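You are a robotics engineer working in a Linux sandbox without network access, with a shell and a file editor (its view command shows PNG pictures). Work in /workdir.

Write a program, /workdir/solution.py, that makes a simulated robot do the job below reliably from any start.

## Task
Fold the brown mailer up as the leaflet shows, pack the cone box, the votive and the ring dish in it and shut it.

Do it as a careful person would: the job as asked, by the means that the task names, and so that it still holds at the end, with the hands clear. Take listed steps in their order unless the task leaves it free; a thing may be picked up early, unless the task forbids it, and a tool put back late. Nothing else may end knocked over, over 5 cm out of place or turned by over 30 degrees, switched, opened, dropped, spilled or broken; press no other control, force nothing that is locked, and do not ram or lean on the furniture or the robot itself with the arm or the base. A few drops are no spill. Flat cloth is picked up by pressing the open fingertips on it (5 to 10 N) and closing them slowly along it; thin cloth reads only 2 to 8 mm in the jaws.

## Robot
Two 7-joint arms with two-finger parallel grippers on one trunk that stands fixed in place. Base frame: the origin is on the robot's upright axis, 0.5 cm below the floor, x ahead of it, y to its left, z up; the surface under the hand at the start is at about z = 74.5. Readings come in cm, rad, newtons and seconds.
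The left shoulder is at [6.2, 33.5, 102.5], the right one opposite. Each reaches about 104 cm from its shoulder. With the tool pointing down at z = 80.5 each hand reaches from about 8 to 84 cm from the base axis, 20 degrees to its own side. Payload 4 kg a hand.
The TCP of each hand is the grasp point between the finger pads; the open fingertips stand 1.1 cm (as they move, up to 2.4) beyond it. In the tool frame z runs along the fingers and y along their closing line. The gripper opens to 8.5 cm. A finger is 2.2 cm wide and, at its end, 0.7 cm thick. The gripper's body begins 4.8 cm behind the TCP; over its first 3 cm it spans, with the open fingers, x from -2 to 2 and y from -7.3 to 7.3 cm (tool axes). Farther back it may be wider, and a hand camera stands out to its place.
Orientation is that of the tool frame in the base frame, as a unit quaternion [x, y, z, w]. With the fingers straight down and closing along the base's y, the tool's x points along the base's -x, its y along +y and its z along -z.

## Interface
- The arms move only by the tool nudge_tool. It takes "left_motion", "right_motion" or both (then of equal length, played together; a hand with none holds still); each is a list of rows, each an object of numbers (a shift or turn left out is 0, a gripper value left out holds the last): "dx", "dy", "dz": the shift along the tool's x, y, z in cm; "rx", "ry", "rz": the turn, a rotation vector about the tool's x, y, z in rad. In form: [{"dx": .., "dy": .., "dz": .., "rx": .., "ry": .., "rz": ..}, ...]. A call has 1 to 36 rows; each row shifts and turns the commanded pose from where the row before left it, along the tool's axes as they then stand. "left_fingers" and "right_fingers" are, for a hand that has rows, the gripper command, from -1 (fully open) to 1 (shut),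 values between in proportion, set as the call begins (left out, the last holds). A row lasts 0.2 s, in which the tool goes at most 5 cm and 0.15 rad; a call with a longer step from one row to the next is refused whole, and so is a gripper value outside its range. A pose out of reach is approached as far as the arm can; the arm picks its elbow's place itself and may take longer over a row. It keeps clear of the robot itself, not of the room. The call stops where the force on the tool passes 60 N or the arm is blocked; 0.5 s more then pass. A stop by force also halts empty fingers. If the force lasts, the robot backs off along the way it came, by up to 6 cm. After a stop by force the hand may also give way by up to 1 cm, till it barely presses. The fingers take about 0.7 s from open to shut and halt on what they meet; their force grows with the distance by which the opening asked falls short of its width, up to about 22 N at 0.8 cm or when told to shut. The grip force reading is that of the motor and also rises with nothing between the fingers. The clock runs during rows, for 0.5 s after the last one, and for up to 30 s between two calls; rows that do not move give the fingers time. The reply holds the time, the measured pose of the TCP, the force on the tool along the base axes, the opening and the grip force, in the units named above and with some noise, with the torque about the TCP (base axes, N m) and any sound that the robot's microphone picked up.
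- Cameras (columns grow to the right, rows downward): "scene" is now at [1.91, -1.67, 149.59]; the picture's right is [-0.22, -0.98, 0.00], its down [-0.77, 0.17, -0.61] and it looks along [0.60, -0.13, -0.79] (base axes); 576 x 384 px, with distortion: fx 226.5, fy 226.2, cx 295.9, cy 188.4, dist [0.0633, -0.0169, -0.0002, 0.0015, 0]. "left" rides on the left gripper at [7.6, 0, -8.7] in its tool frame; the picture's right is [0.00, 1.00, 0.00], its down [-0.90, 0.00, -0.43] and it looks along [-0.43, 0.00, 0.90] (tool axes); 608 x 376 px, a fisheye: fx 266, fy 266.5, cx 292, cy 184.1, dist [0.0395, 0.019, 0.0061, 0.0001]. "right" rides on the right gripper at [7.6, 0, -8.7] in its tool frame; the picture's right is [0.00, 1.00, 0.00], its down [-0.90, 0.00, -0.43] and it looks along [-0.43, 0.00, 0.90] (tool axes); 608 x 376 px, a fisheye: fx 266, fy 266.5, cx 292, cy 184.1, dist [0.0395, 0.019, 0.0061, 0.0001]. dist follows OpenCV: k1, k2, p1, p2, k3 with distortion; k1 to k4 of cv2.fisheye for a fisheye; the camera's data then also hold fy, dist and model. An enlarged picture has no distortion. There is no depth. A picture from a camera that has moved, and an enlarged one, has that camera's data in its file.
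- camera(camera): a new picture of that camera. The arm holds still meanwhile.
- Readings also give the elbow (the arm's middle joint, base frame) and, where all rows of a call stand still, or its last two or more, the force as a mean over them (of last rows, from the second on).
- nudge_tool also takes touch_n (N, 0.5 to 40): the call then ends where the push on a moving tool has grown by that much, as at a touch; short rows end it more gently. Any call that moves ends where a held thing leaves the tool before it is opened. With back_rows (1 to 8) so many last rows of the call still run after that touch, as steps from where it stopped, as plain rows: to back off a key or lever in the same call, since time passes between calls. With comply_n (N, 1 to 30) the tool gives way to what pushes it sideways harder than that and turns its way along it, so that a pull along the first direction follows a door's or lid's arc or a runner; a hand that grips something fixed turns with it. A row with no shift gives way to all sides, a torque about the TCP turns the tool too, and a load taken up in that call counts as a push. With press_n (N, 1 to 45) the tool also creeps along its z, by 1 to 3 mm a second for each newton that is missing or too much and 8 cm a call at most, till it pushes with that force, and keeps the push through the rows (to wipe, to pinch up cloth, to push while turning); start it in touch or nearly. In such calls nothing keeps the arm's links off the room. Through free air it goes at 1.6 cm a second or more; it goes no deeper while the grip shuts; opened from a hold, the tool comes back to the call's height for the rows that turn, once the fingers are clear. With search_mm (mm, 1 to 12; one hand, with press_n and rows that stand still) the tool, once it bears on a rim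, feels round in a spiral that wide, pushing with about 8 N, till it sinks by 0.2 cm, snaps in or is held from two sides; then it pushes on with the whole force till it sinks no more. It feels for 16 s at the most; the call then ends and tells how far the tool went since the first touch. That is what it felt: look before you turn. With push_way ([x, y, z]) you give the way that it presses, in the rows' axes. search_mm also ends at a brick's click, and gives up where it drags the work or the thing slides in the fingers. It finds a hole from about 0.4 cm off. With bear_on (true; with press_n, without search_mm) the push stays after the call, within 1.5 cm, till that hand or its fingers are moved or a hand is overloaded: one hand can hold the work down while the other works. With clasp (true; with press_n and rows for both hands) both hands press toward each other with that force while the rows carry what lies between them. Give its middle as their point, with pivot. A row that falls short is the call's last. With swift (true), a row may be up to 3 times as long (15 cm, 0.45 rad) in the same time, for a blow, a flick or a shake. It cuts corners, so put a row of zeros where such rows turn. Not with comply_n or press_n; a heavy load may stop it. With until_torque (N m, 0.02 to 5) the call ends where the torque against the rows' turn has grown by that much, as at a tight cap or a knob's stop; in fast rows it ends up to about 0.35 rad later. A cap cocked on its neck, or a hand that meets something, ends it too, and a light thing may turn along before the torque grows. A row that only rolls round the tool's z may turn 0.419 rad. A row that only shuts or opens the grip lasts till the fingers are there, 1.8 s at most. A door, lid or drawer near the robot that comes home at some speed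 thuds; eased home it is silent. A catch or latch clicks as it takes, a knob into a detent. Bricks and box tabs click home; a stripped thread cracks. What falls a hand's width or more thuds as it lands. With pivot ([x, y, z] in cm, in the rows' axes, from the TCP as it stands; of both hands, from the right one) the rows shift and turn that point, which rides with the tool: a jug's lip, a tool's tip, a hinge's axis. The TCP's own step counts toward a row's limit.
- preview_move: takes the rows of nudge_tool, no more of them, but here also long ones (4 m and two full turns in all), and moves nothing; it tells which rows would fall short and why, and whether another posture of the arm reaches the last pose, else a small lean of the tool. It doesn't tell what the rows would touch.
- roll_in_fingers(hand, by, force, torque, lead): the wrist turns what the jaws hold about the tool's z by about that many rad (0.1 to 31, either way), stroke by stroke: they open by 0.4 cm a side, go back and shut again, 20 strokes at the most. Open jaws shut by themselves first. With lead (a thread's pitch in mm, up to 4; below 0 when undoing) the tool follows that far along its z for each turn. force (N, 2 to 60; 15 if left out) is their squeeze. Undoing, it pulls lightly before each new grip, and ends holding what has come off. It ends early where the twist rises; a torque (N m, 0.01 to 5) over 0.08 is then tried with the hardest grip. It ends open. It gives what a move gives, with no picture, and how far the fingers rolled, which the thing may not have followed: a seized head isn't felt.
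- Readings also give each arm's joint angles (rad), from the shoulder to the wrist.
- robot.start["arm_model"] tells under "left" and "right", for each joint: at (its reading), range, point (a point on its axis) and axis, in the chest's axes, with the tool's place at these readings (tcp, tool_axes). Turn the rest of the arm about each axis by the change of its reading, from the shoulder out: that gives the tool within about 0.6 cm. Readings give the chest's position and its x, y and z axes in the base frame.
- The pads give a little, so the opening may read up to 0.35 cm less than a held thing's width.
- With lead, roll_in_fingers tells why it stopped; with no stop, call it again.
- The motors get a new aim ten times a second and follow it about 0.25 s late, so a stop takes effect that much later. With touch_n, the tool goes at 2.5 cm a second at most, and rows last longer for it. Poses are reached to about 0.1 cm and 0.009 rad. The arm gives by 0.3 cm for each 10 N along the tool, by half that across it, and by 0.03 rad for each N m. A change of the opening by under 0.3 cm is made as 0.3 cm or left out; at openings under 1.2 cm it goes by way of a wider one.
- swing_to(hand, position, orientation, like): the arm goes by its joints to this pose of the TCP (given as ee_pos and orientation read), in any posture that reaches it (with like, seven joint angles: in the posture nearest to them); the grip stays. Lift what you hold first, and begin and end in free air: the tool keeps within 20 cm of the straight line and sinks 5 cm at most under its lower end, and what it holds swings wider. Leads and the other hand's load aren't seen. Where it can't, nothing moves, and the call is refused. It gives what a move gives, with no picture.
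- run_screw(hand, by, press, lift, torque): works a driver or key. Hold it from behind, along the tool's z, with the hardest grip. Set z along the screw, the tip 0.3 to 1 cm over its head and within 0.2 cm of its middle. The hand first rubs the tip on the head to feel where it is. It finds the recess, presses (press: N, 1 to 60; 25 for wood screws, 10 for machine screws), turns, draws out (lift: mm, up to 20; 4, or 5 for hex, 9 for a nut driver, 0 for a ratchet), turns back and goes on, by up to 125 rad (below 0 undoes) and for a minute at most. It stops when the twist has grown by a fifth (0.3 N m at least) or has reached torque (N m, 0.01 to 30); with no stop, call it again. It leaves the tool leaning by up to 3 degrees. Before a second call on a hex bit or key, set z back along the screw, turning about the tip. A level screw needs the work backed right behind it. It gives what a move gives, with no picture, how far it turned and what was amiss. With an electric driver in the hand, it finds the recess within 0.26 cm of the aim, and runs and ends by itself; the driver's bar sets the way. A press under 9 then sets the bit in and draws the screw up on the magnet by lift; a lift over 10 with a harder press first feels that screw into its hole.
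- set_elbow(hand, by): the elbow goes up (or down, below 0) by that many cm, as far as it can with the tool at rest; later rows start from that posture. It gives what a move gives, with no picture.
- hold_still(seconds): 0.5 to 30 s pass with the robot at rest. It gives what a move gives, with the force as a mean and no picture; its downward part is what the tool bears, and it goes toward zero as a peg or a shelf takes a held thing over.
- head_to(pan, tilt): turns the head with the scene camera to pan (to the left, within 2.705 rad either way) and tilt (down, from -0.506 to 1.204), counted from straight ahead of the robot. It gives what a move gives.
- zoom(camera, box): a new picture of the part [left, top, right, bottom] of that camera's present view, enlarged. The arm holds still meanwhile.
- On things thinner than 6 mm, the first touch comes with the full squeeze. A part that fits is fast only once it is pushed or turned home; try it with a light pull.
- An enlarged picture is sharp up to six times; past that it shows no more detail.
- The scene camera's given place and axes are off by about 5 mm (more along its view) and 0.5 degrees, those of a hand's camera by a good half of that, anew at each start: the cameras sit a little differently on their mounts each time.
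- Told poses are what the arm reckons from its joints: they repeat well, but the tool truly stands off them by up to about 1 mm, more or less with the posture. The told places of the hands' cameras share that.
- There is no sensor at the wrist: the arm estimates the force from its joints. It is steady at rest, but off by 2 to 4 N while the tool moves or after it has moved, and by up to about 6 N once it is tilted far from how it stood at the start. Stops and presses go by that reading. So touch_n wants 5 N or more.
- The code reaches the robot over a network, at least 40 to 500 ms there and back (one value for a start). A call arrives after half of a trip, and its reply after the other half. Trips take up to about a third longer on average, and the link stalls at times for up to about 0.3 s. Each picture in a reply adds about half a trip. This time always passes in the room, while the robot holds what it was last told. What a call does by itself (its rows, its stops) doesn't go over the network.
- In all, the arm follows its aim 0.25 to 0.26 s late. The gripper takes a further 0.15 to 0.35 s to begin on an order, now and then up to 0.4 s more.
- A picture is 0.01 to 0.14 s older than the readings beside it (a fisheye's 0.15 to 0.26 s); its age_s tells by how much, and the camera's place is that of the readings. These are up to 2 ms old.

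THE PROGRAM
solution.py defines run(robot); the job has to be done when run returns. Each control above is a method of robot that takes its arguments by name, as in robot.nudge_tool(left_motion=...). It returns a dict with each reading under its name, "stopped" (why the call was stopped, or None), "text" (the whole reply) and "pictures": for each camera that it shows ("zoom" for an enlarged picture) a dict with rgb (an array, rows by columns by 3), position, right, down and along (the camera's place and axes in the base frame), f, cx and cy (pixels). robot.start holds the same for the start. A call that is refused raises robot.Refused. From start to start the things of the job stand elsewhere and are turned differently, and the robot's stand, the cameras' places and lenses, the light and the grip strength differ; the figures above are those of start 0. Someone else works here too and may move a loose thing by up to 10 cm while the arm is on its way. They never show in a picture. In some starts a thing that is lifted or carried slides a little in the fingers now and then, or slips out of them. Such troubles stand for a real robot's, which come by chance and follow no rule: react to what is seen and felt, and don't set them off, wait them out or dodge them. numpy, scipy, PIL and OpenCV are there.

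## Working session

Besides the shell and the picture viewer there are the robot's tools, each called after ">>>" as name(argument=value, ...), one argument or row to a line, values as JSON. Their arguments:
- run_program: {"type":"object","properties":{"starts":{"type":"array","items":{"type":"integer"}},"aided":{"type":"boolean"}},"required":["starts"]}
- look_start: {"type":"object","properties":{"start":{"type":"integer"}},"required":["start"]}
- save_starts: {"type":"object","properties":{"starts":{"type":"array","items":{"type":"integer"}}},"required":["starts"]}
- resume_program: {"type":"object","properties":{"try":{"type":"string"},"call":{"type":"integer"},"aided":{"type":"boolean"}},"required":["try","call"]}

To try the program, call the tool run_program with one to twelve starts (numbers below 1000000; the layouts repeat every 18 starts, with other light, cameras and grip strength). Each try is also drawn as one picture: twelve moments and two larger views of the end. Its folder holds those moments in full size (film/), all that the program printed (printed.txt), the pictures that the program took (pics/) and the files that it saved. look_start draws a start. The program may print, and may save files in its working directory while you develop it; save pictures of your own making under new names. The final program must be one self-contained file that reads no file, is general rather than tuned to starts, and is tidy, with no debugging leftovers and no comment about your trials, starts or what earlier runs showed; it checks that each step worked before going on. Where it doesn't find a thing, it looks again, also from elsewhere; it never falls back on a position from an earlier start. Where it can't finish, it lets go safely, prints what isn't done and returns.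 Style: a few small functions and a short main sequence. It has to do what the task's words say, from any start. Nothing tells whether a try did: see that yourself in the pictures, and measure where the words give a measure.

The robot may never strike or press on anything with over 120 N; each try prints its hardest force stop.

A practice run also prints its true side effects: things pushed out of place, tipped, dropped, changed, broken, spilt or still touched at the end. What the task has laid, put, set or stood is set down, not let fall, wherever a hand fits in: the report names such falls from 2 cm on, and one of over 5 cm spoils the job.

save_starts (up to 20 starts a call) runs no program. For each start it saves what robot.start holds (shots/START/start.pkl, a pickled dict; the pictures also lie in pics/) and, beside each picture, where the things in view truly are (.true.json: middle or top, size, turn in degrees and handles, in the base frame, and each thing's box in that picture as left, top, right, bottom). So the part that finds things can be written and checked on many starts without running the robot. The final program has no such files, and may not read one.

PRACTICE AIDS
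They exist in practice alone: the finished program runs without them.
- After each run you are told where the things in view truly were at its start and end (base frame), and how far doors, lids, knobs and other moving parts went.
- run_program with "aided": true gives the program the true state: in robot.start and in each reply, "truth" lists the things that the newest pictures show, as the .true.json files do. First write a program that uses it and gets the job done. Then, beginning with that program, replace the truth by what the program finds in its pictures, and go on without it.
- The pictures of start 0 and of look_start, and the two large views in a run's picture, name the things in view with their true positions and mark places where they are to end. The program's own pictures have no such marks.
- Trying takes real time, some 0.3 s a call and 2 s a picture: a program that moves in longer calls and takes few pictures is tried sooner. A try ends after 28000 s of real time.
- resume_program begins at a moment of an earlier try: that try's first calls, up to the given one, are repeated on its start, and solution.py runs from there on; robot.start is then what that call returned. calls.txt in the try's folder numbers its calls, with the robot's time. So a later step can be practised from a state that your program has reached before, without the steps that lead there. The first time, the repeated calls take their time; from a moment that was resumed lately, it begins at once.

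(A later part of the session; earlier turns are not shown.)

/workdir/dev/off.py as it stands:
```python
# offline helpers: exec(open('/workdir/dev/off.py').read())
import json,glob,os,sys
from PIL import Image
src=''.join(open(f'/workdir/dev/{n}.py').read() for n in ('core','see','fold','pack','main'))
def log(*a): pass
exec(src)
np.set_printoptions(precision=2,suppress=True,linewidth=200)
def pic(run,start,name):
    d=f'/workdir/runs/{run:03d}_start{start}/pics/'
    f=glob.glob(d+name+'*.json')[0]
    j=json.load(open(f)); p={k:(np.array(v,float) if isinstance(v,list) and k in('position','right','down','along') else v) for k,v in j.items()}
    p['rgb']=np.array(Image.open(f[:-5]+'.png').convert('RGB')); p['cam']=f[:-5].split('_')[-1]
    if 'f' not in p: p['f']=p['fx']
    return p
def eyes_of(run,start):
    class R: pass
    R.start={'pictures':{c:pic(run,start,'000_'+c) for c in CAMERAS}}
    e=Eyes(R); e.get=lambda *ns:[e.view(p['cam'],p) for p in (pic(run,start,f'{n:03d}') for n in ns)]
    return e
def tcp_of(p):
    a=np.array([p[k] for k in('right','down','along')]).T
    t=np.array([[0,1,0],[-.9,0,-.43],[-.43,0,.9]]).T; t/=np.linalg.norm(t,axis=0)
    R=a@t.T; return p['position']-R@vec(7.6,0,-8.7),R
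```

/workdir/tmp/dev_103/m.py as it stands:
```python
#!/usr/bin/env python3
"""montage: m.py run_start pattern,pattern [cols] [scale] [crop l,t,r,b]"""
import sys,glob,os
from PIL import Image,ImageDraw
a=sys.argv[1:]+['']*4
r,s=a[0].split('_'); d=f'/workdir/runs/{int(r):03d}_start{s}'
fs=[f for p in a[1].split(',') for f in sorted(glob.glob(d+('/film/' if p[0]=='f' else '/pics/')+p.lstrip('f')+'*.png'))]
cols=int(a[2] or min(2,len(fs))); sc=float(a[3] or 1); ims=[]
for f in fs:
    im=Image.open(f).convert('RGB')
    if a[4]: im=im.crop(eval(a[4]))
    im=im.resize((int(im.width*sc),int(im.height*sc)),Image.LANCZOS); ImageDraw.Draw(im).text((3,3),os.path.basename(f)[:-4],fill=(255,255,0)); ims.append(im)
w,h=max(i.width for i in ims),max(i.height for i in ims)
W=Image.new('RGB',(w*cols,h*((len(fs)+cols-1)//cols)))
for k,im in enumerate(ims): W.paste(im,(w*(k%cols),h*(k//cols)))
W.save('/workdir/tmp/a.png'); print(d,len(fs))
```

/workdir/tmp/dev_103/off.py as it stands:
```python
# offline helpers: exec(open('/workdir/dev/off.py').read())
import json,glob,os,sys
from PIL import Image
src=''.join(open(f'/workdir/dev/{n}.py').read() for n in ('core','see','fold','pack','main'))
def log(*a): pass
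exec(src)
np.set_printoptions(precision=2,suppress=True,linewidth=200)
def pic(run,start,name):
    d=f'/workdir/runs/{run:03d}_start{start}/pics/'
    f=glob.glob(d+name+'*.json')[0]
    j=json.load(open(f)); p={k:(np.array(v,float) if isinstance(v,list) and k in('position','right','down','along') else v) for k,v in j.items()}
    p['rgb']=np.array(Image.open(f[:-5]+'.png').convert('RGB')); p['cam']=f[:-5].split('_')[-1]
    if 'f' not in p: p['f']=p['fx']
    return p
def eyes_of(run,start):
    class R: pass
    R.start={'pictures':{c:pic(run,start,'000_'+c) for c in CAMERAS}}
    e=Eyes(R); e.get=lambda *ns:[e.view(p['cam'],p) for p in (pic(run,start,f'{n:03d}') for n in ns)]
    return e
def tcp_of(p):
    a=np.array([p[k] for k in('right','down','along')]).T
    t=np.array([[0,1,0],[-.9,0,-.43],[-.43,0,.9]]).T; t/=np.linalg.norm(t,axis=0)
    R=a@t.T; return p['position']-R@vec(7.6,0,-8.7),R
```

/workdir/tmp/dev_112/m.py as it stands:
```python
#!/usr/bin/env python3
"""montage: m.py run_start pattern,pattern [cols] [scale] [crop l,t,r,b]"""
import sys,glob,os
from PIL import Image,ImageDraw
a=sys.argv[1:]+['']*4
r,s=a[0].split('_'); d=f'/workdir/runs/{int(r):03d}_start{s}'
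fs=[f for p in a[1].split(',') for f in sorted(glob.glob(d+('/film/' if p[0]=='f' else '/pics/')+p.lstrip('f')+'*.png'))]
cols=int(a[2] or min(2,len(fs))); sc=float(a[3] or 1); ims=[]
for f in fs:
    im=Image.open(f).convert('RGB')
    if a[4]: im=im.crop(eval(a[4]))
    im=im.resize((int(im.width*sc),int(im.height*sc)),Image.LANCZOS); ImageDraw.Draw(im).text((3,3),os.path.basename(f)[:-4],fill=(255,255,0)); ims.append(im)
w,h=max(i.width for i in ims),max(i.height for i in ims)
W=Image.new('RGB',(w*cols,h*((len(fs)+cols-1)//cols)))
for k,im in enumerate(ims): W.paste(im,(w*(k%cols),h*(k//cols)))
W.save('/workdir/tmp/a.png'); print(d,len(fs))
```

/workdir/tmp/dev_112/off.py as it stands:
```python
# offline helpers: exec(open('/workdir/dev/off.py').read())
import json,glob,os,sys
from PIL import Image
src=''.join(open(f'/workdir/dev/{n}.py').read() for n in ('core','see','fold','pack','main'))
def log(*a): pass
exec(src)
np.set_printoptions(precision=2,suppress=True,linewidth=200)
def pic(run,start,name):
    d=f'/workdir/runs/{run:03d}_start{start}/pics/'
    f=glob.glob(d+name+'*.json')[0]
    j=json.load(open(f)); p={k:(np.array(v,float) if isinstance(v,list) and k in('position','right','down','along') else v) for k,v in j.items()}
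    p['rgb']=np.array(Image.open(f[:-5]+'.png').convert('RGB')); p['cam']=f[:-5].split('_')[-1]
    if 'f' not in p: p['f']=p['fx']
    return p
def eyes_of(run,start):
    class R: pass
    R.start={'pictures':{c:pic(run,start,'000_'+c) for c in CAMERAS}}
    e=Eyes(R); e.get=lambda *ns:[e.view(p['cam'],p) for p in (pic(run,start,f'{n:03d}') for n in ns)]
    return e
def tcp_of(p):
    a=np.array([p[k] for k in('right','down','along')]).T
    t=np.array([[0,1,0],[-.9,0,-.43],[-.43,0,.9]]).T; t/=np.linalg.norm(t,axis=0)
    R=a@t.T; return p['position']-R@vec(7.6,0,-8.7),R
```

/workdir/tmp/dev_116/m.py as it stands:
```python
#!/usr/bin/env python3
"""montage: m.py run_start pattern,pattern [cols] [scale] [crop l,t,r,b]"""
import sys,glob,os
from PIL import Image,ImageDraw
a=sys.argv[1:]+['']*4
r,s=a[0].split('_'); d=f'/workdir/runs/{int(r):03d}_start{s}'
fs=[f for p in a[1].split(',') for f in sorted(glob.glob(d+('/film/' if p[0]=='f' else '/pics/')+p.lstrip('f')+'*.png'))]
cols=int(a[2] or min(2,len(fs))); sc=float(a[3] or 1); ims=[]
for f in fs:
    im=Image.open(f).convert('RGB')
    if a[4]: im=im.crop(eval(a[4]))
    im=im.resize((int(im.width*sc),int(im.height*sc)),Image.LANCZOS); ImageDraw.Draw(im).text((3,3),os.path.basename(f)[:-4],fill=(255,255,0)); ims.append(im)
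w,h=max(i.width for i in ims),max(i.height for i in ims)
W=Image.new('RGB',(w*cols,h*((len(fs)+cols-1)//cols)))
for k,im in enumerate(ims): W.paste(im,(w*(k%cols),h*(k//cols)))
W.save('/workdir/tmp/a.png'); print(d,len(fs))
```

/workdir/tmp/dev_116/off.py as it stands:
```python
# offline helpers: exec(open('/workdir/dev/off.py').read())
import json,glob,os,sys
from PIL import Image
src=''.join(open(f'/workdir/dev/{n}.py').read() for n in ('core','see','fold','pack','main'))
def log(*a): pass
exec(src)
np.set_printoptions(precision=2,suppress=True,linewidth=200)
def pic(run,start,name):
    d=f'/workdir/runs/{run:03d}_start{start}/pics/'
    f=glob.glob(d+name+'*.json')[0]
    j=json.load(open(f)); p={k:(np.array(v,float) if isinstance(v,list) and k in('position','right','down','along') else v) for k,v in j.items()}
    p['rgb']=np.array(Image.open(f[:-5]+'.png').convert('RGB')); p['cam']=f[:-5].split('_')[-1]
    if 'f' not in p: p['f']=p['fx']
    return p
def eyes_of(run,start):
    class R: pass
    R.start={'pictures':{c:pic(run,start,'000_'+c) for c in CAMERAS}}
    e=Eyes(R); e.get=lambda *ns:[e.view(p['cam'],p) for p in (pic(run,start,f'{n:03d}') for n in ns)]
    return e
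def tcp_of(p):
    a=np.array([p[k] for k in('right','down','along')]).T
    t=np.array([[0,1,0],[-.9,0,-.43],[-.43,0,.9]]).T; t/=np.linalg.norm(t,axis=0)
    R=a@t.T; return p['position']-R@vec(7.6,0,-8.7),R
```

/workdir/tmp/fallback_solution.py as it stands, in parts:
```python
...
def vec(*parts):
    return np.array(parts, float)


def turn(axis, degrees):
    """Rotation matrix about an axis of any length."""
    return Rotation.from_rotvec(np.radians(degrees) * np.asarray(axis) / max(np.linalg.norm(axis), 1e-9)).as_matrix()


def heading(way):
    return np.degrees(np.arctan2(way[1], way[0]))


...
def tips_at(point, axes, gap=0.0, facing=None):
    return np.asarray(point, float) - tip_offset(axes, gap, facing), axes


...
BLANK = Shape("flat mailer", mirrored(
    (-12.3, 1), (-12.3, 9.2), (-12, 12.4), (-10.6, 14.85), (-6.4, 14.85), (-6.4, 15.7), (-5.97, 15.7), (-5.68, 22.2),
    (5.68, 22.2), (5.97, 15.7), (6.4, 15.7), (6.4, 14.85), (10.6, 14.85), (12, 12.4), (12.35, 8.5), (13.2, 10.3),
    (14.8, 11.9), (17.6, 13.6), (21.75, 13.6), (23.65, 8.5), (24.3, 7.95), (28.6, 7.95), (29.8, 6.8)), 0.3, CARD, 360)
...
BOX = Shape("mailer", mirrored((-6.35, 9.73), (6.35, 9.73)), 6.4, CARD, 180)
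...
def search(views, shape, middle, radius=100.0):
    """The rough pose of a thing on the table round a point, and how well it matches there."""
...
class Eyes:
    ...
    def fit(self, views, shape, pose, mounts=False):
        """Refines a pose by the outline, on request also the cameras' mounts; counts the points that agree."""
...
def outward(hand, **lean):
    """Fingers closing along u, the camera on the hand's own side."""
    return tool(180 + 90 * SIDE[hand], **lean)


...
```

```bash
cd /workdir && cat > tmp/o4.py <<'E'
exec(open('/workdir/dev/off.py').read())
for n in (682,718,754,790,825,861):
    p,R=tcp_of(pic(116,338,f'{n}_left'))
    q,S=tips_at((-3.5,13,13),outward('left',v=25),8.5)
    A=R@S.T; a=heading(A[:,0]); print(n,p-turn(Z,a)@q,round(a,1))
E
python3 tmp/o4.py; echo; for f in runs/10[13]_*/log.txt; do awk '{for(i=1;i<=NF;i++){ if($i ~ /^M=/) m=$i; if($i ~ /^cone=/) c=$i; if($i ~ /^voti=/) v=$i; if($i ~ /^ring=/) r=$i}} /inside cone box 0.[3-9]/{s=m" "c" "v" "r} / tip_lid S/{t=m} / shut_lid S/{u=m} END{print substr(FILENAME,15,3), s, "| tip",t,"shut",u}' $f; done
```

```text
682 [57.16 -2.77 72.79] 6.5
718 [56.89 -2.94 72.9 ] 6.8
754 [58.53 -2.79 72.83] 5.4
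790 [56.95 -2.98 72.86] 5.4
825 [56.99 -2.98 72.83] 4.7
861 [56.13 -3.15 72.82] 3.6

206 M=0.0,0.0,0.2y-1t0 cone=-3.0,0.0,1.4t0 voti=2.8,4.3,1.8t1 ring=2.5,-4.3,1.6t0 | tip M=0.0,0.0,0.2y-1t0 shut M=0.2,0.0,0.2y0t0
224 M=0.0,0.0,0.2y-1t0 cone=-2.7,0.0,1.8t0 voti=2.8,4.1,1.4t0 ring=2.5,-4.3,1.2t0 | tip M=0.0,0.0,0.2y0t0 shut M=0.2,0.0,0.2y0t0
229 M=0.0,0.0,0.2y-1t0 cone=-3.0,0.1,1.4t0 voti=2.9,4.3,1.8t2 ring=2.1,-4.2,1.2t0 | tip M=0.0,0.2,0.2y0t0 shut M=0.2,0.0,0.2y0t0
231 M=0.0,0.2,0.2y0t0 cone=-2.8,0.1,1.3t0 voti=2.5,4.3,1.7t7 ring=2.7,-4.2,1.2t0 | tip M=0.0,0.2,0.2y0t0 shut M=0.2,0.2,0.2y0t0
235 M=0.0,0.0,0.2y-1t0 cone=-2.9,-0.1,1.5t2 voti=2.7,4.4,1.7t4 ring=2.7,-4.4,1.6t0 | tip M=0.0,0.0,0.2y0t0 shut M=0.2,0.0,0.2y0t0
242 M=0.0,0.0,0.2y0t0 cone=-2.9,-0.1,1.4t0 voti=2.6,4.2,1.7t1 ring=2.5,-4.3,1.5t1 | tip M=0.0,0.0,0.2y-1t0 shut M=0.2,0.0,0.2y-1t0
258 M=0.2,0.0,0.2y0t0 cone=-2.9,0.1,1.4t0 voti=2.8,4.2,1.8t1 ring=2.6,-4.3,1.6t1 | tip M=0.0,0.0,0.2y-1t0 shut M=0.2,0.0,0.2y-1t0
260 M=0.2,0.0,0.2y0t0 cone=-3.0,0.2,1.4t0 voti=2.6,4.3,1.8t2 ring=2.8,-4.3,1.8t0 | tip M=0.2,0.0,0.2y0t0 shut M=0.2,0.0,0.2y0t0
262 M=0.2,0.0,0.2y-2t0 cone=-2.9,0.1,1.6t2 voti=2.8,4.1,1.9t2 ring=2.5,-4.3,1.3t0 | tip M=0.0,0.0,0.2y0t0 shut M=0.2,0.0,0.2y0t0
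276 M=0.0,0.0,0.2y-1t0 cone=-3.0,0.0,1.3t0 voti=2.9,4.1,1.9t1 ring=2.7,-4.3,1.2t0 | tip M=0.0,0.0,0.2y0t0 shut M=0.2,0.0,0.2y0t0
278 M=0.0,0.0,0.2y-2t0 cone=-3.1,0.0,1.3t0 voti=2.7,4.2,1.8t0 ring=2.7,-4.6,1.2t0 | tip M=0.0,0.0,0.2y-1t0 shut M=0.2,0.0,0.2y-1t0
301 M=0.0,0.0,0.2y-2t0 cone=-3.1,0.2,1.3t0 voti=2.7,4.3,1.7t1 ring=2.8,-4.4,1.2t0 | tip M=0.0,0.0,0.2y-1t0 shut M=0.2,0.0,0.2y-1t0
304 M=0.0,0.0,0.2y0t0 cone=-3.3,-0.1,1.7t0 voti=2.8,4.2,1.8t2 ring=2.6,-4.0,1.3t0 | tip M=0.0,0.2,0.2y0t0 shut M=0.2,0.0,0.2y0t0
307 M=0.0,0.0,0.2y-1t0 cone=-2.9,0.1,1.4t0 voti=2.8,4.0,1.9t1 ring=2.6,-4.3,1.7t1 | tip M=0.0,0.0,0.2y0t0 shut M=0.2,0.0,0.2y0t0
308 M=0.2,0.2,0.2y0t0 cone=-3.1,0.0,1.8t0 voti=2.8,4.0,1.5t0 ring=2.5,-4.4,1.6t0 | tip M=0.0,0.2,0.2y-1t0 shut M=0.2,0.2,0.2y-1t0
312 M=0.0,0.0,0.2y0t0 cone=-2.9,0.0,1.4t0 voti=2.7,4.2,1.9t2 ring=2.9,-4.1,1.3t0 | tip M=0.0,0.0,0.2y0t0 shut M=0.2,0.0,0.2y0t0
313 M=0.2,0.2,0.2y0t0 cone=-2.9,0.2,1.9t0 voti=2.7,4.2,1.6t3 ring=2.8,-3.8,1.3t0 | tip M=0.0,0.2,0.2y-1t0 shut M=0.2,0.2,0.2y-1t0
314 M=0.0,0.0,0.2y1t0 cone=-2.6,0.0,1.8t1 voti=2.7,4.2,1.9t1 ring=2.7,-4.2,1.7t0 | tip M=0.0,0.0,0.2y1t0 shut M=0.2,0.0,0.2y1t0
315 M=0.0,0.0,0.2y0t0 cone=-3.0,0.1,1.4t0 voti=2.9,4.0,1.9t1 ring=2.6,-4.2,1.6t0 | tip M=-0.2,0.2,0.2y0t0 shut M=0.2,0.0,0.2y0t0
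316 M=0.2,0.0,0.2y0t0 cone=-3.0,0.1,1.8t0 voti=2.7,4.1,1.9t2 ring=2.6,-4.4,1.6t1 | tip M=0.0,0.0,0.2y0t0 shut M=0.2,0.0,0.2y0t0
317 M=0.0,0.2,0.2y-1t0 cone=-3.1,0.2,1.4t0 voti=3.0,4.2,1.6t2 ring=2.8,-4.1,1.3t0 | tip M=0.0,0.0,0.2y0t0 shut M=0.2,0.0,0.2y0t0
```

```bash
cd /workdir && cat > tmp/o5.py <<'E'
exec(open('/workdir/dev/off.py').read())
for z in (73.2,73.05,72.8):
    e=eyes_of(116,338); o=vec(53,-5,z)
    names=sorted(int(f[:3]) for f in os.listdir(f'/workdir/runs/116_start338/pics') if f.endswith('.png'))[3:8]
    v0=e.get(*names); p,s=search(v0[-3:],BLANK,o); p,c=e.fit(v0,BLANK,e.fit(v0[-3:],BLANK,p)[0],mounts=True); print(z,names,p[0],heading(p[1][:,0]),c); print(e.mounts*[1,1,1,57,57,57])
    v=e.get(557,558,559); g=(vec(54.4,-3.4,z),turn(Z,6.5))
    for vs in (v,v[:1],v[1:2],v[2:],v[:2]):
        p,c=e.fit(vs,BOX,g); print('  ',[x.camera for x in vs],p[0],round(heading(p[1][:,0]),1),c)
E
python3 tmp/o5.py; dev/b t16 1; python3 dev/m.py 116_338 557_left,558_right,559_scene,000_scene 2 1
```

```text
73.2 [22, 38, 49, 50, 51] [ 50.97 -18.47  73.2 ] -35.441973336159414 833
[[-0.08  0.25 -0.9   0.07  0.17  0.09]
 [ 0.16  0.27 -0.1  -0.11  0.29 -0.26]
 [-0.29 -0.05  0.07  0.08 -0.38  0.05]]
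   ['left', 'right', 'scene'] [54.18 -3.37 73.2 ] 6.5 112
   ['left'] [54.16 -3.33 73.2 ] 6.4 57
   ['right'] [54.13 -3.33 73.2 ] 7.1 41
   ['scene'] [55.34 -3.43 73.2 ] 6.0 72
   ['left', 'right'] [54.18 -3.33 73.2 ] 6.6 100
73.05 [22, 38, 49, 50, 51] [ 50.98 -18.48  73.05] -35.43765620336986 844
[[-0.07  0.18 -0.76  0.07  0.2   0.03]
 [ 0.16  0.2   0.04 -0.1   0.26 -0.22]
 [-0.31 -0.06  0.07  0.09 -0.39  0.05]]
   ['left', 'right', 'scene'] [54.18 -3.38 73.05] 6.5 110
   ['left'] [54.16 -3.37 73.05] 6.5 56
   ['right'] [54.14 -3.27 73.05] 6.9 44
   ['scene'] [55.46 -3.36 73.05] 5.9 71
   ['left', 'right'] [54.18 -3.34 73.05] 6.6 94
72.8 [22, 38, 49, 50, 51] [ 50.99 -18.5   72.8 ] -35.42271418352694 855
[[-0.06  0.07 -0.53  0.07  0.24 -0.07]
 [ 0.16  0.1   0.27 -0.09  0.2  -0.12]
 [-0.32 -0.06  0.08  0.09 -0.41  0.05]]
   ['left', 'right', 'scene'] [54.17 -3.4  72.8 ] 6.6 111
   ['left'] [54.17 -3.42 72.8 ] 6.6 57
   ['right'] [54.13 -3.23 72.8 ] 6.9 43
   ['scene'] [55.63 -3.3  72.8 ] 5.9 68
   ['left', 'right'] [54.18 -3.37 72.8 ] 6.7 90
/workdir/runs/116_start338 4
```

>>> resume_program(
  try="116_start338",
  call=506,
  aided=true,
)

```text
start 338: the program ran to its end; ended at 1109 s after 5 calls; force stops 0; side effects: none; picture: runs/119_start338/film.png
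truly, at the start (base frame, cm): brown mailer middle [51.0, -18.6, 73.4], turned -125.0 degrees; cone box middle [48.5, -44.4, 74.2], turned -47.0 degrees; brown mailer inside top [51.3, -18.8, 73.5], turned -125.0 degrees; votive middle [74.3, -0.1, 74.3], turned 149.0 degrees; ring dish middle [58.8, -47.3, 74.1], turned 133.0 degrees; brown mailer right inner wall middle [39.8, -34.4, 73.4], turned to 0.0 degrees (shut 90.0, open 0.0); brown mailer right wall top middle [41.7, -31.7, 73.4], turned to 0.0 degrees (shut 90.0, open 0.0); brown mailer right outer wall middle [43.6, -28.9, 73.4], turned to 0.0 degrees (shut 90.0, open 0.0); brown mailer right back ear middle [51.4, -33.6, 73.4], turned to 0.0 degrees (shut 90.0, open 0.0); brown mailer right front ear middle [36.6, -23.1, 73.4], turned to -0.0 degrees (shut 90.0, open 0.0); brown mailer front wall middle [43.5, -13.3, 73.4], turned to 0.0 degrees (shut 90.0, open 0.0); brown mailer right lid wing middle [59.7, -38.0, 73.4], turned to 0.0 degrees (shut 90.0, open 0.0); brown mailer left front ear middle [50.6, -3.6, 73.4], turned to -0.0 degrees (shut 90.0, open 0.0); brown mailer back wall middle [58.5, -23.9, 73.4], turned to -0.0 degrees (shut 90.0, open 0.0); drain pin middle [54.7, 16.5, 76.0], turned -96.0 degrees; brown mailer left outer wall middle [58.3, -8.3, 73.4], turned to 0.0 degrees (shut 90.0, open 0.0)
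truly, at the end (base frame, cm): brown mailer middle [54.3, -3.4, 73.4], turned -84.0 degrees; cone box middle [51.2, -3.8, 74.5], turned -83.0 degrees; brown mailer inside top [54.7, -3.3, 73.5], turned -84.0 degrees; votive middle [56.5, 1.0, 74.6], turned -140.0 degrees; ring dish middle [57.4, -7.3, 74.4], turned -174.0 degrees; brown mailer left lid wing middle [59.5, 8.0, 85.6], turned to 0.0 degrees (shut 90.0, open 0.0); brown mailer right lid wing middle [61.8, -13.3, 85.6], turned to -0.3 degrees (shut 90.0, open 0.0); brown mailer tuck flap middle [60.8, -2.6, 94.2], turned to 0.0 degrees (shut 90.0, open 0.0); brown mailer left wall top middle [53.3, 5.9, 79.5], turned to 93.1 degrees (shut 90.0, open 0.0); brown mailer right wall top middle [55.3, -12.6, 79.5], turned to 85.8 degrees (shut 90.0, open 0.0); drain pin middle [54.7, 16.5, 76.0], turned -96.0 degrees; planter core middle [50.3, 24.5, 75.4], turned 84.0 degrees; drain pin middle [59.4, 16.0, 76.0], turned -96.0 degrees; brown mailer lid middle [60.6, -2.7, 85.5], turned to -0.5 degrees (shut 90.0, open 0.0); planter core middle [58.2, 23.7, 75.4], turned 84.0 degrees; brown mailer left outer wall middle [53.3, 6.2, 76.5], turned to 89.6 degrees (shut 90.0, open 0.0)
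truly, parts that move: brown mailer right inner wall turns from 90 (shut) to 0 (open) degrees: 0 at the start, 0 to 122.9 on the way, 93.5 at the end; brown mailer right wall top turns from 90 (shut) to 0 (open) degrees: 0 at the start, 0 to 90.7 on the way, 85.8 at the end; brown mailer right outer wall turns from 90 (shut) to 0 (open) degrees: 0 at the start, 0 to 90.5 on the way, 89.6 at the end; brown mailer right back ear turns from 90 (shut) to 0 (open) degrees: 0 at the start, 0 to 156.3 on the way, 89.5 at the end; brown mailer right front ear turns from 90 (shut) to 0 (open) degrees: -0 at the start, -0.2 to 152.7 on the way, 89.5 at the end; brown mailer front wall turns from 90 (shut) to 0 (open) degrees: 0 at the start, 0 to 134.1 on the way, 89.3 at the end; brown mailer right lid wing turns from 90 (shut) to 0 (open) degrees: 0 at the start, -0.3 to 0 on the way, -0.3 at the end; brown mailer left front ear turns from 90 (shut) to 0 (open) degrees: -0 at the start, -0.2 to 147.9 on the way, 89.5 at the end
time_s: 1108.2 | left_ee_pos: [51.37, 18.73, 104.51] | left_contact_force: [1.5, 2.0, 1.0] | left_gripper_width: 0.0 | left_grasp_force: 31.3 | left_joint angles: [0.016, 0.37, -0.223, 1.436, -0.126, 1.276, 1.255] | right_ee_pos: [56.92, -25.95, 104.51] | right_contact_force: [0.4, -1.5, 0.0] | right_gripper_width: 0.0 | right_grasp_force: 32.2 | right_joint angles: [-0.106, 0.524, -0.209, 1.194, -0.106, 1.445, 1.63] | left joints allow a turn about the tool's z of: [2.793, -5.061]
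[54.3 -3.4 73.4] 6.0 left tip [-0.6  21.8  28.75] z [ 0.   -0.21 -0.98] y [-1.   -0.02  0.  ] right tip [  0.24 -22.2   28.75] z [-0.    0.21 -0.98] y [ 1.    0.01 -0.  ]
{'llw': 0, 'low': 90, 'lwt': 93, 'l': 0, 'rlw': 0, 'rwt': 86, 'tf': 0}
```

View /workdir/tmp/a.png

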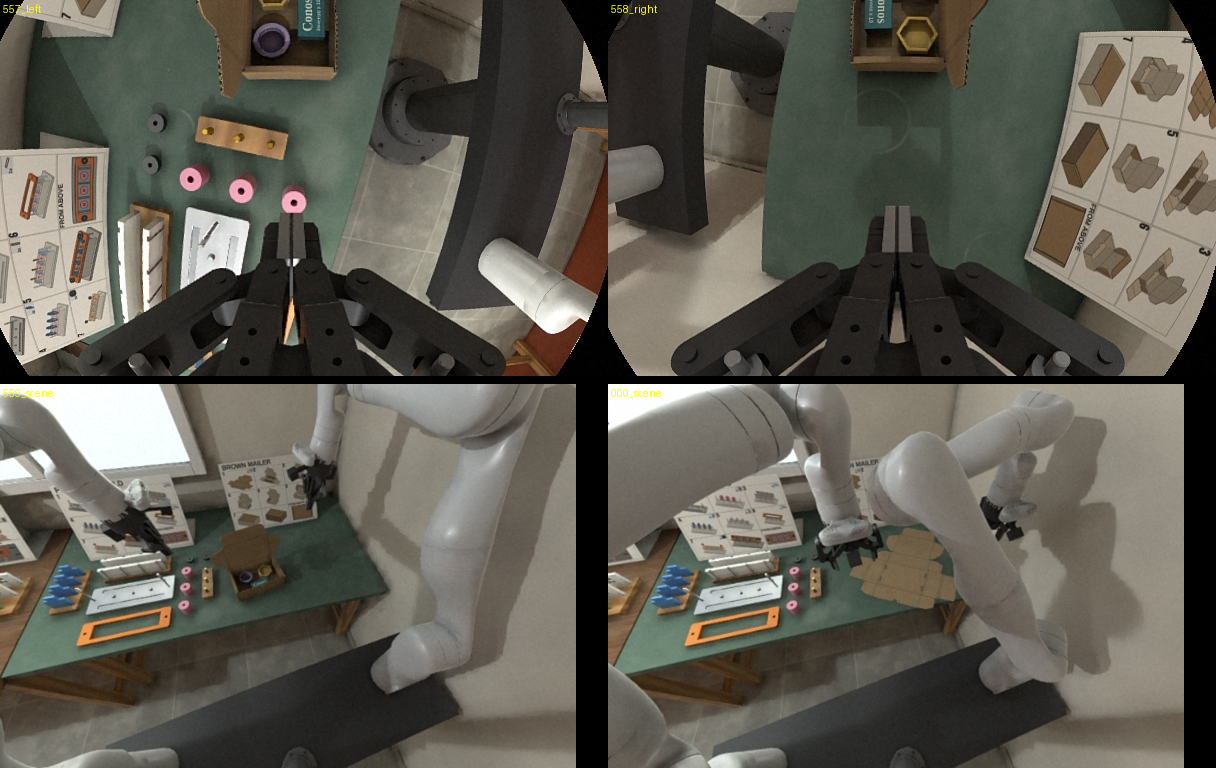

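```bash
cd /workdir && ls dev tmp | head -100 && grep -n "Good(" dev/pack.py && wc -l dev/core.py dev/see.py dev/fold.py dev/pack.py dev/main.py && cat dev/final
```

```text
dev:
b
consts.py
core.py
cv.py
d18
dry.py
dry2.py
e
e1.py
e2.py
e3.py
e4.py
e5.py
e6.py
e7.py
ed.py
f18
final
fold.py
fz
hand.py
k
l
lib0.py
m.py
main.py
off.py
pack.py
r
s
see.py
spy.py
t1.py
t10.py
t11.py
t12.py
t13.py
t14.py
t15.py
t16.py
t17.py
t18.py
t19.py
t2.py
t20.py
t3.py
t4.py
t5.py
t6.py
t7.py
t8.py
t9.py
top.py

tmp:
a.png
b1.py
c1.py
c2.py
c3.py
c326.txt
c338.txt
c4.py
c5.py
c6.py
c7.py
c8.py
core_old.py
d1.py
d10.py
d2.py
d3.py
d4.py
d5.py
d6.py
d7.py
d8.py
d9.py
dev_095
dev_103
dev_112
dev_116
e.py
e1.py
e2.py
e3.py
e4.py
f1.py
f2.py
f3.py
f4.py
fallback_solution.py
final_092.py
final_101.py
final_102.py
final_112.py
final_116.py
fold_073.py
fold_old.py
6:GOODS = (Good(RING_DISH, (3.0, -4.3), 2.4, (35, 26, 44), 2.2), Good(VOTIVE, (3.3, 4.4), -2.25, (35, 26, 44), 2.4),
7:         Good(CONE_BOX, (-3.0, 0), 0, (13,), 8.5))
  333 dev/core.py
  169 dev/see.py
  285 dev/fold.py
   89 dev/pack.py
  275 dev/main.py
 1151 total
#!/bin/bash
cd /workdir; cat dev/core.py dev/see.py dev/fold.py dev/pack.py dev/main.py | grep -vE "^\s*log\(" > solution.py; python3 -m py_compile solution.py; wc solution.py; grep -n "log(" solution.py
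```

```bash
cd /workdir && cat dev/pack.py dev/main.py
```

```text
# ---------------------------------------------------------------- packing

Good = namedtuple("Good", "shape slot rim leans gap")
GOODS = (Good(RING_DISH, (3.0, -4.3), 2.4, (35, 26, 44), 2.2), Good(VOTIVE, (3.3, 4.4), -2.25, (35, 26, 44), 2.4),
         Good(CONE_BOX, (-3.0, 0), 0, (13,), 8.5))
Plan = namedtuple("Plan", "hand pose grasp gap path")
MAILER_BLOCKS = ((-6.4, -9.8, 0), (6.5, 9.8, 6.5)), ((5.5, -13.6, 8), (7, 13.6, 24))
LANE, CARRY = 22.0, 8.5


def without_rim(good):
    """A cup that offers no rim, as when it has fallen on its face, is taken whole and goes nearer to the middle."""
    return good._replace(slot=(good.slot[0], good.slot[1] / 2), rim=0, gap=5.5) if good.rim else good


def clears_mailer(path):
    balls = np.array([p + Arm.HAND[:, :3] @ R.T for p, R in in_steps(path, 2.0)])
    return all((np.linalg.norm(balls - np.clip(balls, *block), axis=2) > Arm.HAND[:, 3]).all() for block in MAILER_BLOCKS)


def ways_in(good, lane, spots):
    """Grasps, openings and the way on from beside the box: into the thing's slot, or else to a handier spot on the table."""
    (u, v), gap, last = good.slot, good.gap, good.leans[0]
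    v += good.rim
    steps = (-2.5, lane, CARRY, 13), (-2.5, v, CARRY, 13), ((2 * u - 2.5) / 3, v, 1.4, last), (u, v, 0.9, last)
    way = [tips_at((u, v, z + 1.1), tool(180, u=-lean), gap) for u, v, z, lean in steps]
    for lean in good.leans:
        yield tips_at((0, good.rim, 1.1), tool(180, u=-lean), gap), gap if good.rim else 8.5, way
    for lean, spin, (u, v) in product((10, -15, 30, 50), (0, 90, -90), spots):
        grasp = tips_at((0, 0, 1.1), turn(Z, spin) @ tool(180, u=-lean), 5.5)
        yield grasp, 8.5, [shifted(grasp, point) for point in ((u, lane, CARRY), (u, v, CARRY), (u, v, 0.9))]


def plans(good, point, yaw, spots, bias):
    """Ways to fetch a thing round the lid: first the plainest, and those with the hand turned about as the bias asks."""
    yaws = sorted((yaw + np.arange(0, 360, good.shape.symmetry) + 180) % 360 - 180, key=lambda a: abs(a - bias))
    hands = sorted(SIDE, key=lambda hand: -point[1] * SIDE[hand])
    for both_sides in zip(*[ways_in(good, SIDE[hand] * LANE, spots) for hand in hands]):
        for (grasp, gap, way), hand, a in product(both_sides, hands, yaws):
            pose = point, turn(Z, a)
            low = carried(pose, grasp)
            path = [low, shifted(low, CARRY * Z), shifted(low, vec(0, way[0][0][1] - low[0][1], CARRY)), *way]
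            if abs(a) < 135 and clears_mailer(path[:4 if len(way) > 3 else 6]):
                yield Plan(hand, pose, grasp, gap, path)


def hindered(rig, views, shape, plan):
    """Whether the fingers would come down on something that stands beside the thing."""
    position, axes = rig.to_base(plan.path[0])
    spots = position + np.array(list(product((-1, 1), np.outer((-1, 1), plan.gap / 2 + vec(0.3, 0.9)).flat, (-2, 1)))) @ axes.T
    spots[:, 2] = rig.origin[2]
    beside = spots[np.linalg.norm(spots - rig.to_base(plan.pose)[0], axis=1) > 3.4]
    return np.sum(np.max([np.abs(view.shows(beside, shape.tint)) for view in views], 0) < 0.1) > 5


def pick(rig, eyes, shape, plan):
    """Looks at a thing closely and takes it: a rim firmly, a whole thing gently. If it lies otherwise than planned, gives its pose."""
    hand, path = plan.hand, plan.path
    rig.reach(hand, plan.gap, *path[3:0:-1], *path)
    rig.move(hand, path[2], path[1])
    pose, count = eyes.fit(eyes.look(hand), shape, rig.to_base(plan.pose))
    point, R = rig.to_frame(pose)[0], plan.pose[1] if shape is VOTIVE else rig.to_frame(pose)[1]
    log('  close look', point, heading(R[:, 0]), count, 'planned', plan.pose[0], heading(plan.pose[1][:, 0]))
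    if count < 5:
        return None
    if np.linalg.norm(point - plan.pose[0]) > 1 or abs(heading(plan.pose[1].T @ R[:, 0])) > 6:
        return rig.to_base((point, R))
    rig.move(hand, shifted(carried((point, R), plan.grasp), 4.5 * Z))
    rig.touch(hand, -4.5 * Z, step=0.3)
    if not rig.squeeze(hand, plan.gap - 1.2, 3, lambda: rig.holds(hand, 7)):
        rig.shut(hand)
    return None


def put(rig, plan):
    """Carries what the hand holds along its way, higher if it was caught higher up, and sets it down; an empty hand stops short."""
    hand = plan.hand
    lift = rig.holds(hand) * max(0, rig.pose(hand)[0][2] - plan.path[0][0][2] - 0.5)
    path = [shifted(pose, lift * Z) for pose in plan.path]
    for part in (path[1:4], path[4:5], path[5:]):
        rig.move(hand, *part, step=1.5)
        if not rig.holds(hand):
            return
    rig.touch(hand, -(1.4 + lift) * Z)
    rig.grip(hand, rig.gap(hand) + 1.2)
    rig.shift(hand, -3 * path[-1][1][:, 2], step=1)
    rig.move(hand, path[4])


# ---------------------------------------------------------------- the job

SPOTS = (-3, -17), (-3, 17), (10, -22), (10, 22), (-13, 0)
WORK_SPOT, WORK_PLAY = vec(53, -4, 5), vec(1.5, 4.5, 4.5)
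LID_ROOM = np.array([(0, 4, 10), (0, -4, 10), (7, 7, 8), (7, -7, 8)])
SIDES_ROOM = np.array([*LID_ROOM, (3, 12, 5), (-3, 12, 5), (-1, -21, 5.5), (-1, -24, 4)])


def find(rig, eyes, shape, views):
    """The pose of a thing in the base frame; where the views lack it, the hands go and look from elsewhere."""
    lookouts = [(-12, 25), (14, 0), (12, 25), (0, 25)]
    while True:
        pose, score = search(views, shape, rig.origin)
        log('  search', shape.name, pose[0], '%.2f' % score)
        if score > 0.43 + 0.03 * len(lookouts):
            return eyes.fit(views, shape, pose)[0]
        if not lookouts:
            raise Trouble(f"the {shape.name} was not found")
        lookout = lookouts.pop()
        for hand in SIDE:
            park(rig, hand, *lookout)
        views = eyes.look()


def survey(rig, eyes):
    """Finds the wall and the blank, feels how high it lies and sets the cameras right by its outline."""
    rig.travel, rig.wall = 20, find_wall(eyes.first, rig.origin[2])
    for hand in SIDE:
        rig.unwind(hand)
    rig.place(find(rig, eyes, BLANK, eyes.first))
    views, heights = [], []
    for hand in SIDE:
        park(rig, hand)
    for hand in SIDE:
        high, low = (tips_at((2, 4 * SIDE[hand], z), outward(hand, v=15 * SIDE[hand])) for z in (16, 4.5))
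        rig.reach(hand, 0, high, low)
        views += eyes.look(hand)
        rig.move(hand, low)
        if not rig.touch(hand, -8 * Z):
            raise Trouble("the table was not felt")
        heights.append(rig.tip(hand)[2] - 0.62)
        park(rig, hand)
    rig.origin[2] += min(heights)
    views += eyes.look()
    rig.place(eyes.fit(views, BLANK, find(rig, eyes, BLANK, views[-3:]), mounts=True)[0])
    rig.travel, rig.wall = 11, find_wall(eyes.first + views, rig.origin[2])
    return eyes.first + views


def work_spot(rig, views, circles):
    """The pose nearest to where both arms work best that keeps off the wall and has these circles (u, v, radius) free."""
    points = grid(0.5, rig.origin[2])

    def cells(places):
        return (places - points[0, 0]).T[:2] / 0.5

    def cost(spot):
        pose = spot * (1, 1, 0), turn(Z, spot[2])
        room = ndimage.map_coordinates(clearance, cells(placed(circles[:, :2], pose)), order=1) - circles[:, 2]
        room = np.r_[room, placed([(0, -24)], pose) @ rig.wall[0] - rig.wall[1] - 9]
        return np.sum(((spot - WORK_SPOT) / WORK_PLAY) ** 2) + 3 * np.sum(np.minimum(0, room) ** 2)

    blank = cells(placed(1.06 * BLANK.outline, (rig.origin, rig.axes)))
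    free = cv2.fillPoly(np.uint8(bare(views, points)), [np.int32(blank[::-1].T.round())], 1)
    clearance = 0.5 * ndimage.distance_transform_edt(ndimage.median_filter(free, 5))
    x, y, yaw = min(np.mgrid[40:66, -30:30, 0:40:5].reshape(3, -1).T, key=cost)
    return vec(x, y, rig.origin[2]), turn(Z, yaw)


def slide(rig, hand, pose):
    """Eases the holding hand's push, takes it to another pose and presses down again."""
    rig.move(hand, shifted(rig.pose(hand), 0.4 * Z), shifted(pose, 0.4 * Z), step=0.7)
    rig.bear(hand, 30)


def draw(rig, hand, spot):
    """Draws the held mailer over the table to a spot; tells whether that was needed."""
    shift, R = rig.to_frame(spot)
    log('  slide by', shift, heading(R[:, 0]))
    needed = np.linalg.norm(shift) > 2 or abs(heading(R[:, 0])) > 6
    if needed:
        slide(rig, hand, carried((shift, R), rig.pose(hand)))
    return needed


def draw_by_ear(rig, eyes, spot):
    """The mailer may swing about the held ear's crease, so it is looked for on that arc and the ear is set straight again."""
    def look():
        park(rig, "right")
        guesses = [rig.to_base((pivot - turn(Z, a) @ pivot, turn(Z, a))) for a in sorted(range(-30, 19, 6), key=abs)]
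        rig.place(eyes.best_fit(eyes.look("right", "scene"), RIGHT_SIDE, guesses))

    pivot, straight = vec(WALL_U, EAR_V, 0), rig.pose("left")
    for _ in range(3):
        if draw(rig, "left", spot):
            look()
    for _ in range(2):
        if abs(rig.pose("left")[0][1] - straight[0][1]) > 0.5:
            rig.ride(None)
            slide(rig, "left", straight)
            look()


def covered(rig, view, spots):
    """Whether the view shows card at all the spots of any group."""
    log('  check', view.shows(rig.origin + np.array(spots, ndmin=3) @ rig.axes.T, CARD).ravel())
    return view.shows(rig.origin + np.array(spots, ndmin=3) @ rig.axes.T, CARD).min(1).max() > 0.9


def fold(rig, eyes, step, hand, spots, shape=None):
    """Does a fold until the panel has left the spots where it was before; with a shape, the mailer is measured anew."""
    for _ in range(6):
        step(rig, hand)
        views = eyes.look(hand, OTHER[hand], "scene") if shape else eyes.look(hand)
        if shape:
            rig.place(eyes.fit(views, shape, (rig.origin, rig.axes))[0])
        if not covered(rig, views[0], np.multiply(spots, (1, SIDE[hand], 1))):
            return
        log('  AGAIN', step.__name__, hand)
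    raise Trouble(f"{step.__name__} did not work on the {hand}")


def pin(rig, eyes, hand):
    """Pins the blank down, and once more if it turns out to lie elsewhere."""
    for _ in range(3):
        hold_down(rig, hand)
        before, views = rig.origin, eyes.look()
        rig.place(eyes.best_fit(views, BLANK, [(before, rig.axes), search(views, BLANK, before, 12)[0]]))
        log('  pin', rig.origin - before)
        if np.linalg.norm(rig.origin - before) < 1.5:
            return
        let_go(rig, hand)
    raise Trouble("the blank could not be pinned down")


def fold_flat(rig, eyes):
    """The folds that are made on the flat blank."""
    pin(rig, eyes, "right")
    fold(rig, eyes, fold_front_wall, "left", [(-11, v, 0) for v in (-7, -3, 3, 7)], BLANK)
    fold(rig, eyes, fold_front_ear, "left", (-6.9, 13, 2.5), BLANK)
    fold(rig, eyes, fold_back_ear, "left", (9, 13, 0), BLANK)
    fold(rig, eyes, crease_side, "left", (0, 18, 0), BLANK)
    park(rig, "left")
    let_go(rig, "right")
    park(rig, "right")
    pin(rig, eyes, "left")
    fold(rig, eyes, fold_back_ear, "right", (9, 13, 0), BLANK)
    let_go(rig, "left")


def lock_side(rig, hand):
    rig.clicks = 0
    for _ in range(3):
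        roll_side(rig, hand)
        if rig.clicks:
            return
    raise Trouble(f"the {hand} side's tabs did not click home")


def fold_back_wall(rig, eyes, spot):
    """Raises the back wall, hands it to the left hand and draws the mailer to a spot; once more if the wall slips back."""
    hold_wall(rig, "left", -WALL_U, 3, outward("left", v=15), -X)
    for degrees in (0, 44, 44):
        raise_back_wall(rig, "right", degrees)
        let_go(rig, "left", 3.5)
        rig.shift("left", (12 - rig.tip("left")[1]) * Y)
        hold_wall(rig, "left", 2.2, 8.7, turn(Z, 8) @ tool(0, u=-12), spot=spot)
        let_go(rig, "right", 3)
        park(rig, "right")
        draw_by_ear(rig, eyes, spot)
        park(rig, "right", 8)
        if not covered(rig, *eyes.look("right"), (10.5, -12, 12.5)):
            return
        log('  AGAIN back wall')
        rig.grip("left", 2)
        rig.bear("left", 15)
    raise Trouble("the back wall does not stay up")


def fold_sides(rig, eyes):
    fold(rig, eyes, fold_front_ear, "right", (-6.9, 13, 2.5))
    fold(rig, eyes, crease_side, "right", (3.5, 21, 0))
    lock_side(rig, "right")
    hold_wall(rig, "right", -2.2, -EAR_V, tool(180, u=-14))
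    let_go(rig, "left", 3)
    lock_side(rig, "left")
    let_go(rig, "right", 3)


def measure(rig, eyes, first="left"):
    """Parks both hands and takes the box's pose anew."""
    for hand in (first, OTHER[first]):
        park(rig, hand)
    views = eyes.look()
    pose, count = eyes.fit(views, BOX, (rig.origin, rig.axes))
    log('  box', rig.to_frame(pose)[0], heading(rig.to_frame(pose)[1][:, 0]), count)
    if count < 60:
        pose, count = eyes.fit(views, BOX, find(rig, eyes, BOX, views))
    if count < 40:
        raise Trouble("the mailer's outline was not made out")
    rig.place(pose)
    return views


def fold_lid(rig, eyes, spot):
    for hand in SIDE:
        holder = OTHER[hand]
        hold_wall(rig, holder, -WALL_U, 5.3 * SIDE[holder], outward(holder, v=14 * SIDE[holder]), spot=spot)
        if hand == "left":
            draw(rig, holder, spot)
            fold_flap(rig, hand)
        fold(rig, eyes, fold_wing, hand, (6.3, 12.3, 13))
        let_go(rig, holder, 3)
        measure(rig, eyes)


def choose_plan(rig, views, good, pose, bias, room):
    """The first way of fetching a thing that leaves the arm this much room; where room is asked for, also the fingers."""
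    spots = [spot for spot in SPOTS if bare(views, placed(regular(12, 4) + spot, (rig.origin, rig.axes))).all()]
    return next((plan for plan in plans(good, pose[0], heading(pose[1][:, 0]), spots, bias)
                 if not (room > 0 and hindered(rig, views, good.shape, plan))
                 and rig.route(plan.hand, plan.path[3:0:-1] + plan.path)[1] > room), None)


def pack(rig, eyes):
    """Puts the goods into the box, looking anew after each go."""
    views, seen = measure(rig, eyes), None
    for good in GOODS:
        for bias, room in zip((0, 0, 50, -50, 0, 90, -90, 0, 0, 0), [0.3] * 3 + [-0.5] * 3 + [-1] * 4):
            plan = choose_plan(rig, views, good, rig.to_frame(seen or find(rig, eyes, good.shape, views)), bias, room)
            if plan:
                log('  PLAN', plan.hand, heading(plan.pose[1][:, 0]), plan.gap, len(plan.path), hindered(rig, views, good.shape, plan))
                seen = pick(rig, eyes, good.shape, plan)
                if rig.gap(plan.hand) < 0.12:
                    good = without_rim(good)
                put(rig, plan)
                views = measure(rig, eyes, plan.hand)
                log('  inside', good.shape.name, '%.2f' % search(views, good.shape, rig.origin, 8)[1])
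                if search(views, good.shape, rig.origin, 8)[1] > 0.33:
                    break
        else:
            raise Trouble(f"the {good.shape.name} is not in the box")


def withdraw(rig, hand):
    """Sets down what the hand may hold, opens it and lifts it clear."""
    with suppress(Trouble, rig.robot.Refused):
        if rig.holds(hand) and rig.gap(hand) > 0.4:
            rig.touch(hand, -rig.tip(hand)[2] * Z, step=0.4)
        let_go(rig, hand, rig.gap(hand) + 1.5)


def run(robot):
    rig, eyes = Rig(robot), Eyes(robot)
    undone = ["folding the mailer", "packing the goods", "shutting the lid"]
    try:
        views = survey(rig, eyes)
        sides_spot, lid_spot = (work_spot(rig, views, circles) for circles in (SIDES_ROOM, LID_ROOM))
        fold_flat(rig, eyes)
        fold_back_wall(rig, eyes, sides_spot)
        fold_sides(rig, eyes)
        undone.pop(0)
        pack(rig, eyes)
        undone.pop(0)
        fold_lid(rig, eyes, lid_spot)
        nearer = "left" if rig.origin[1] > -8 else "right"
        tip_lid(rig, nearer)
        fold(rig, eyes, shut_lid, nearer, [[(u, -8.5, z) for z in (7.2, 7.6, 8)] for u in (-4.5, 0, 4)], BOX)
        print("The mailer is folded, packed and shut.")
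    except (Trouble, robot.Refused) as trouble:
        print(f"Not done: {', '.join(undone)} ({trouble}).")
        for hand in SIDE:
            withdraw(rig, hand)
```

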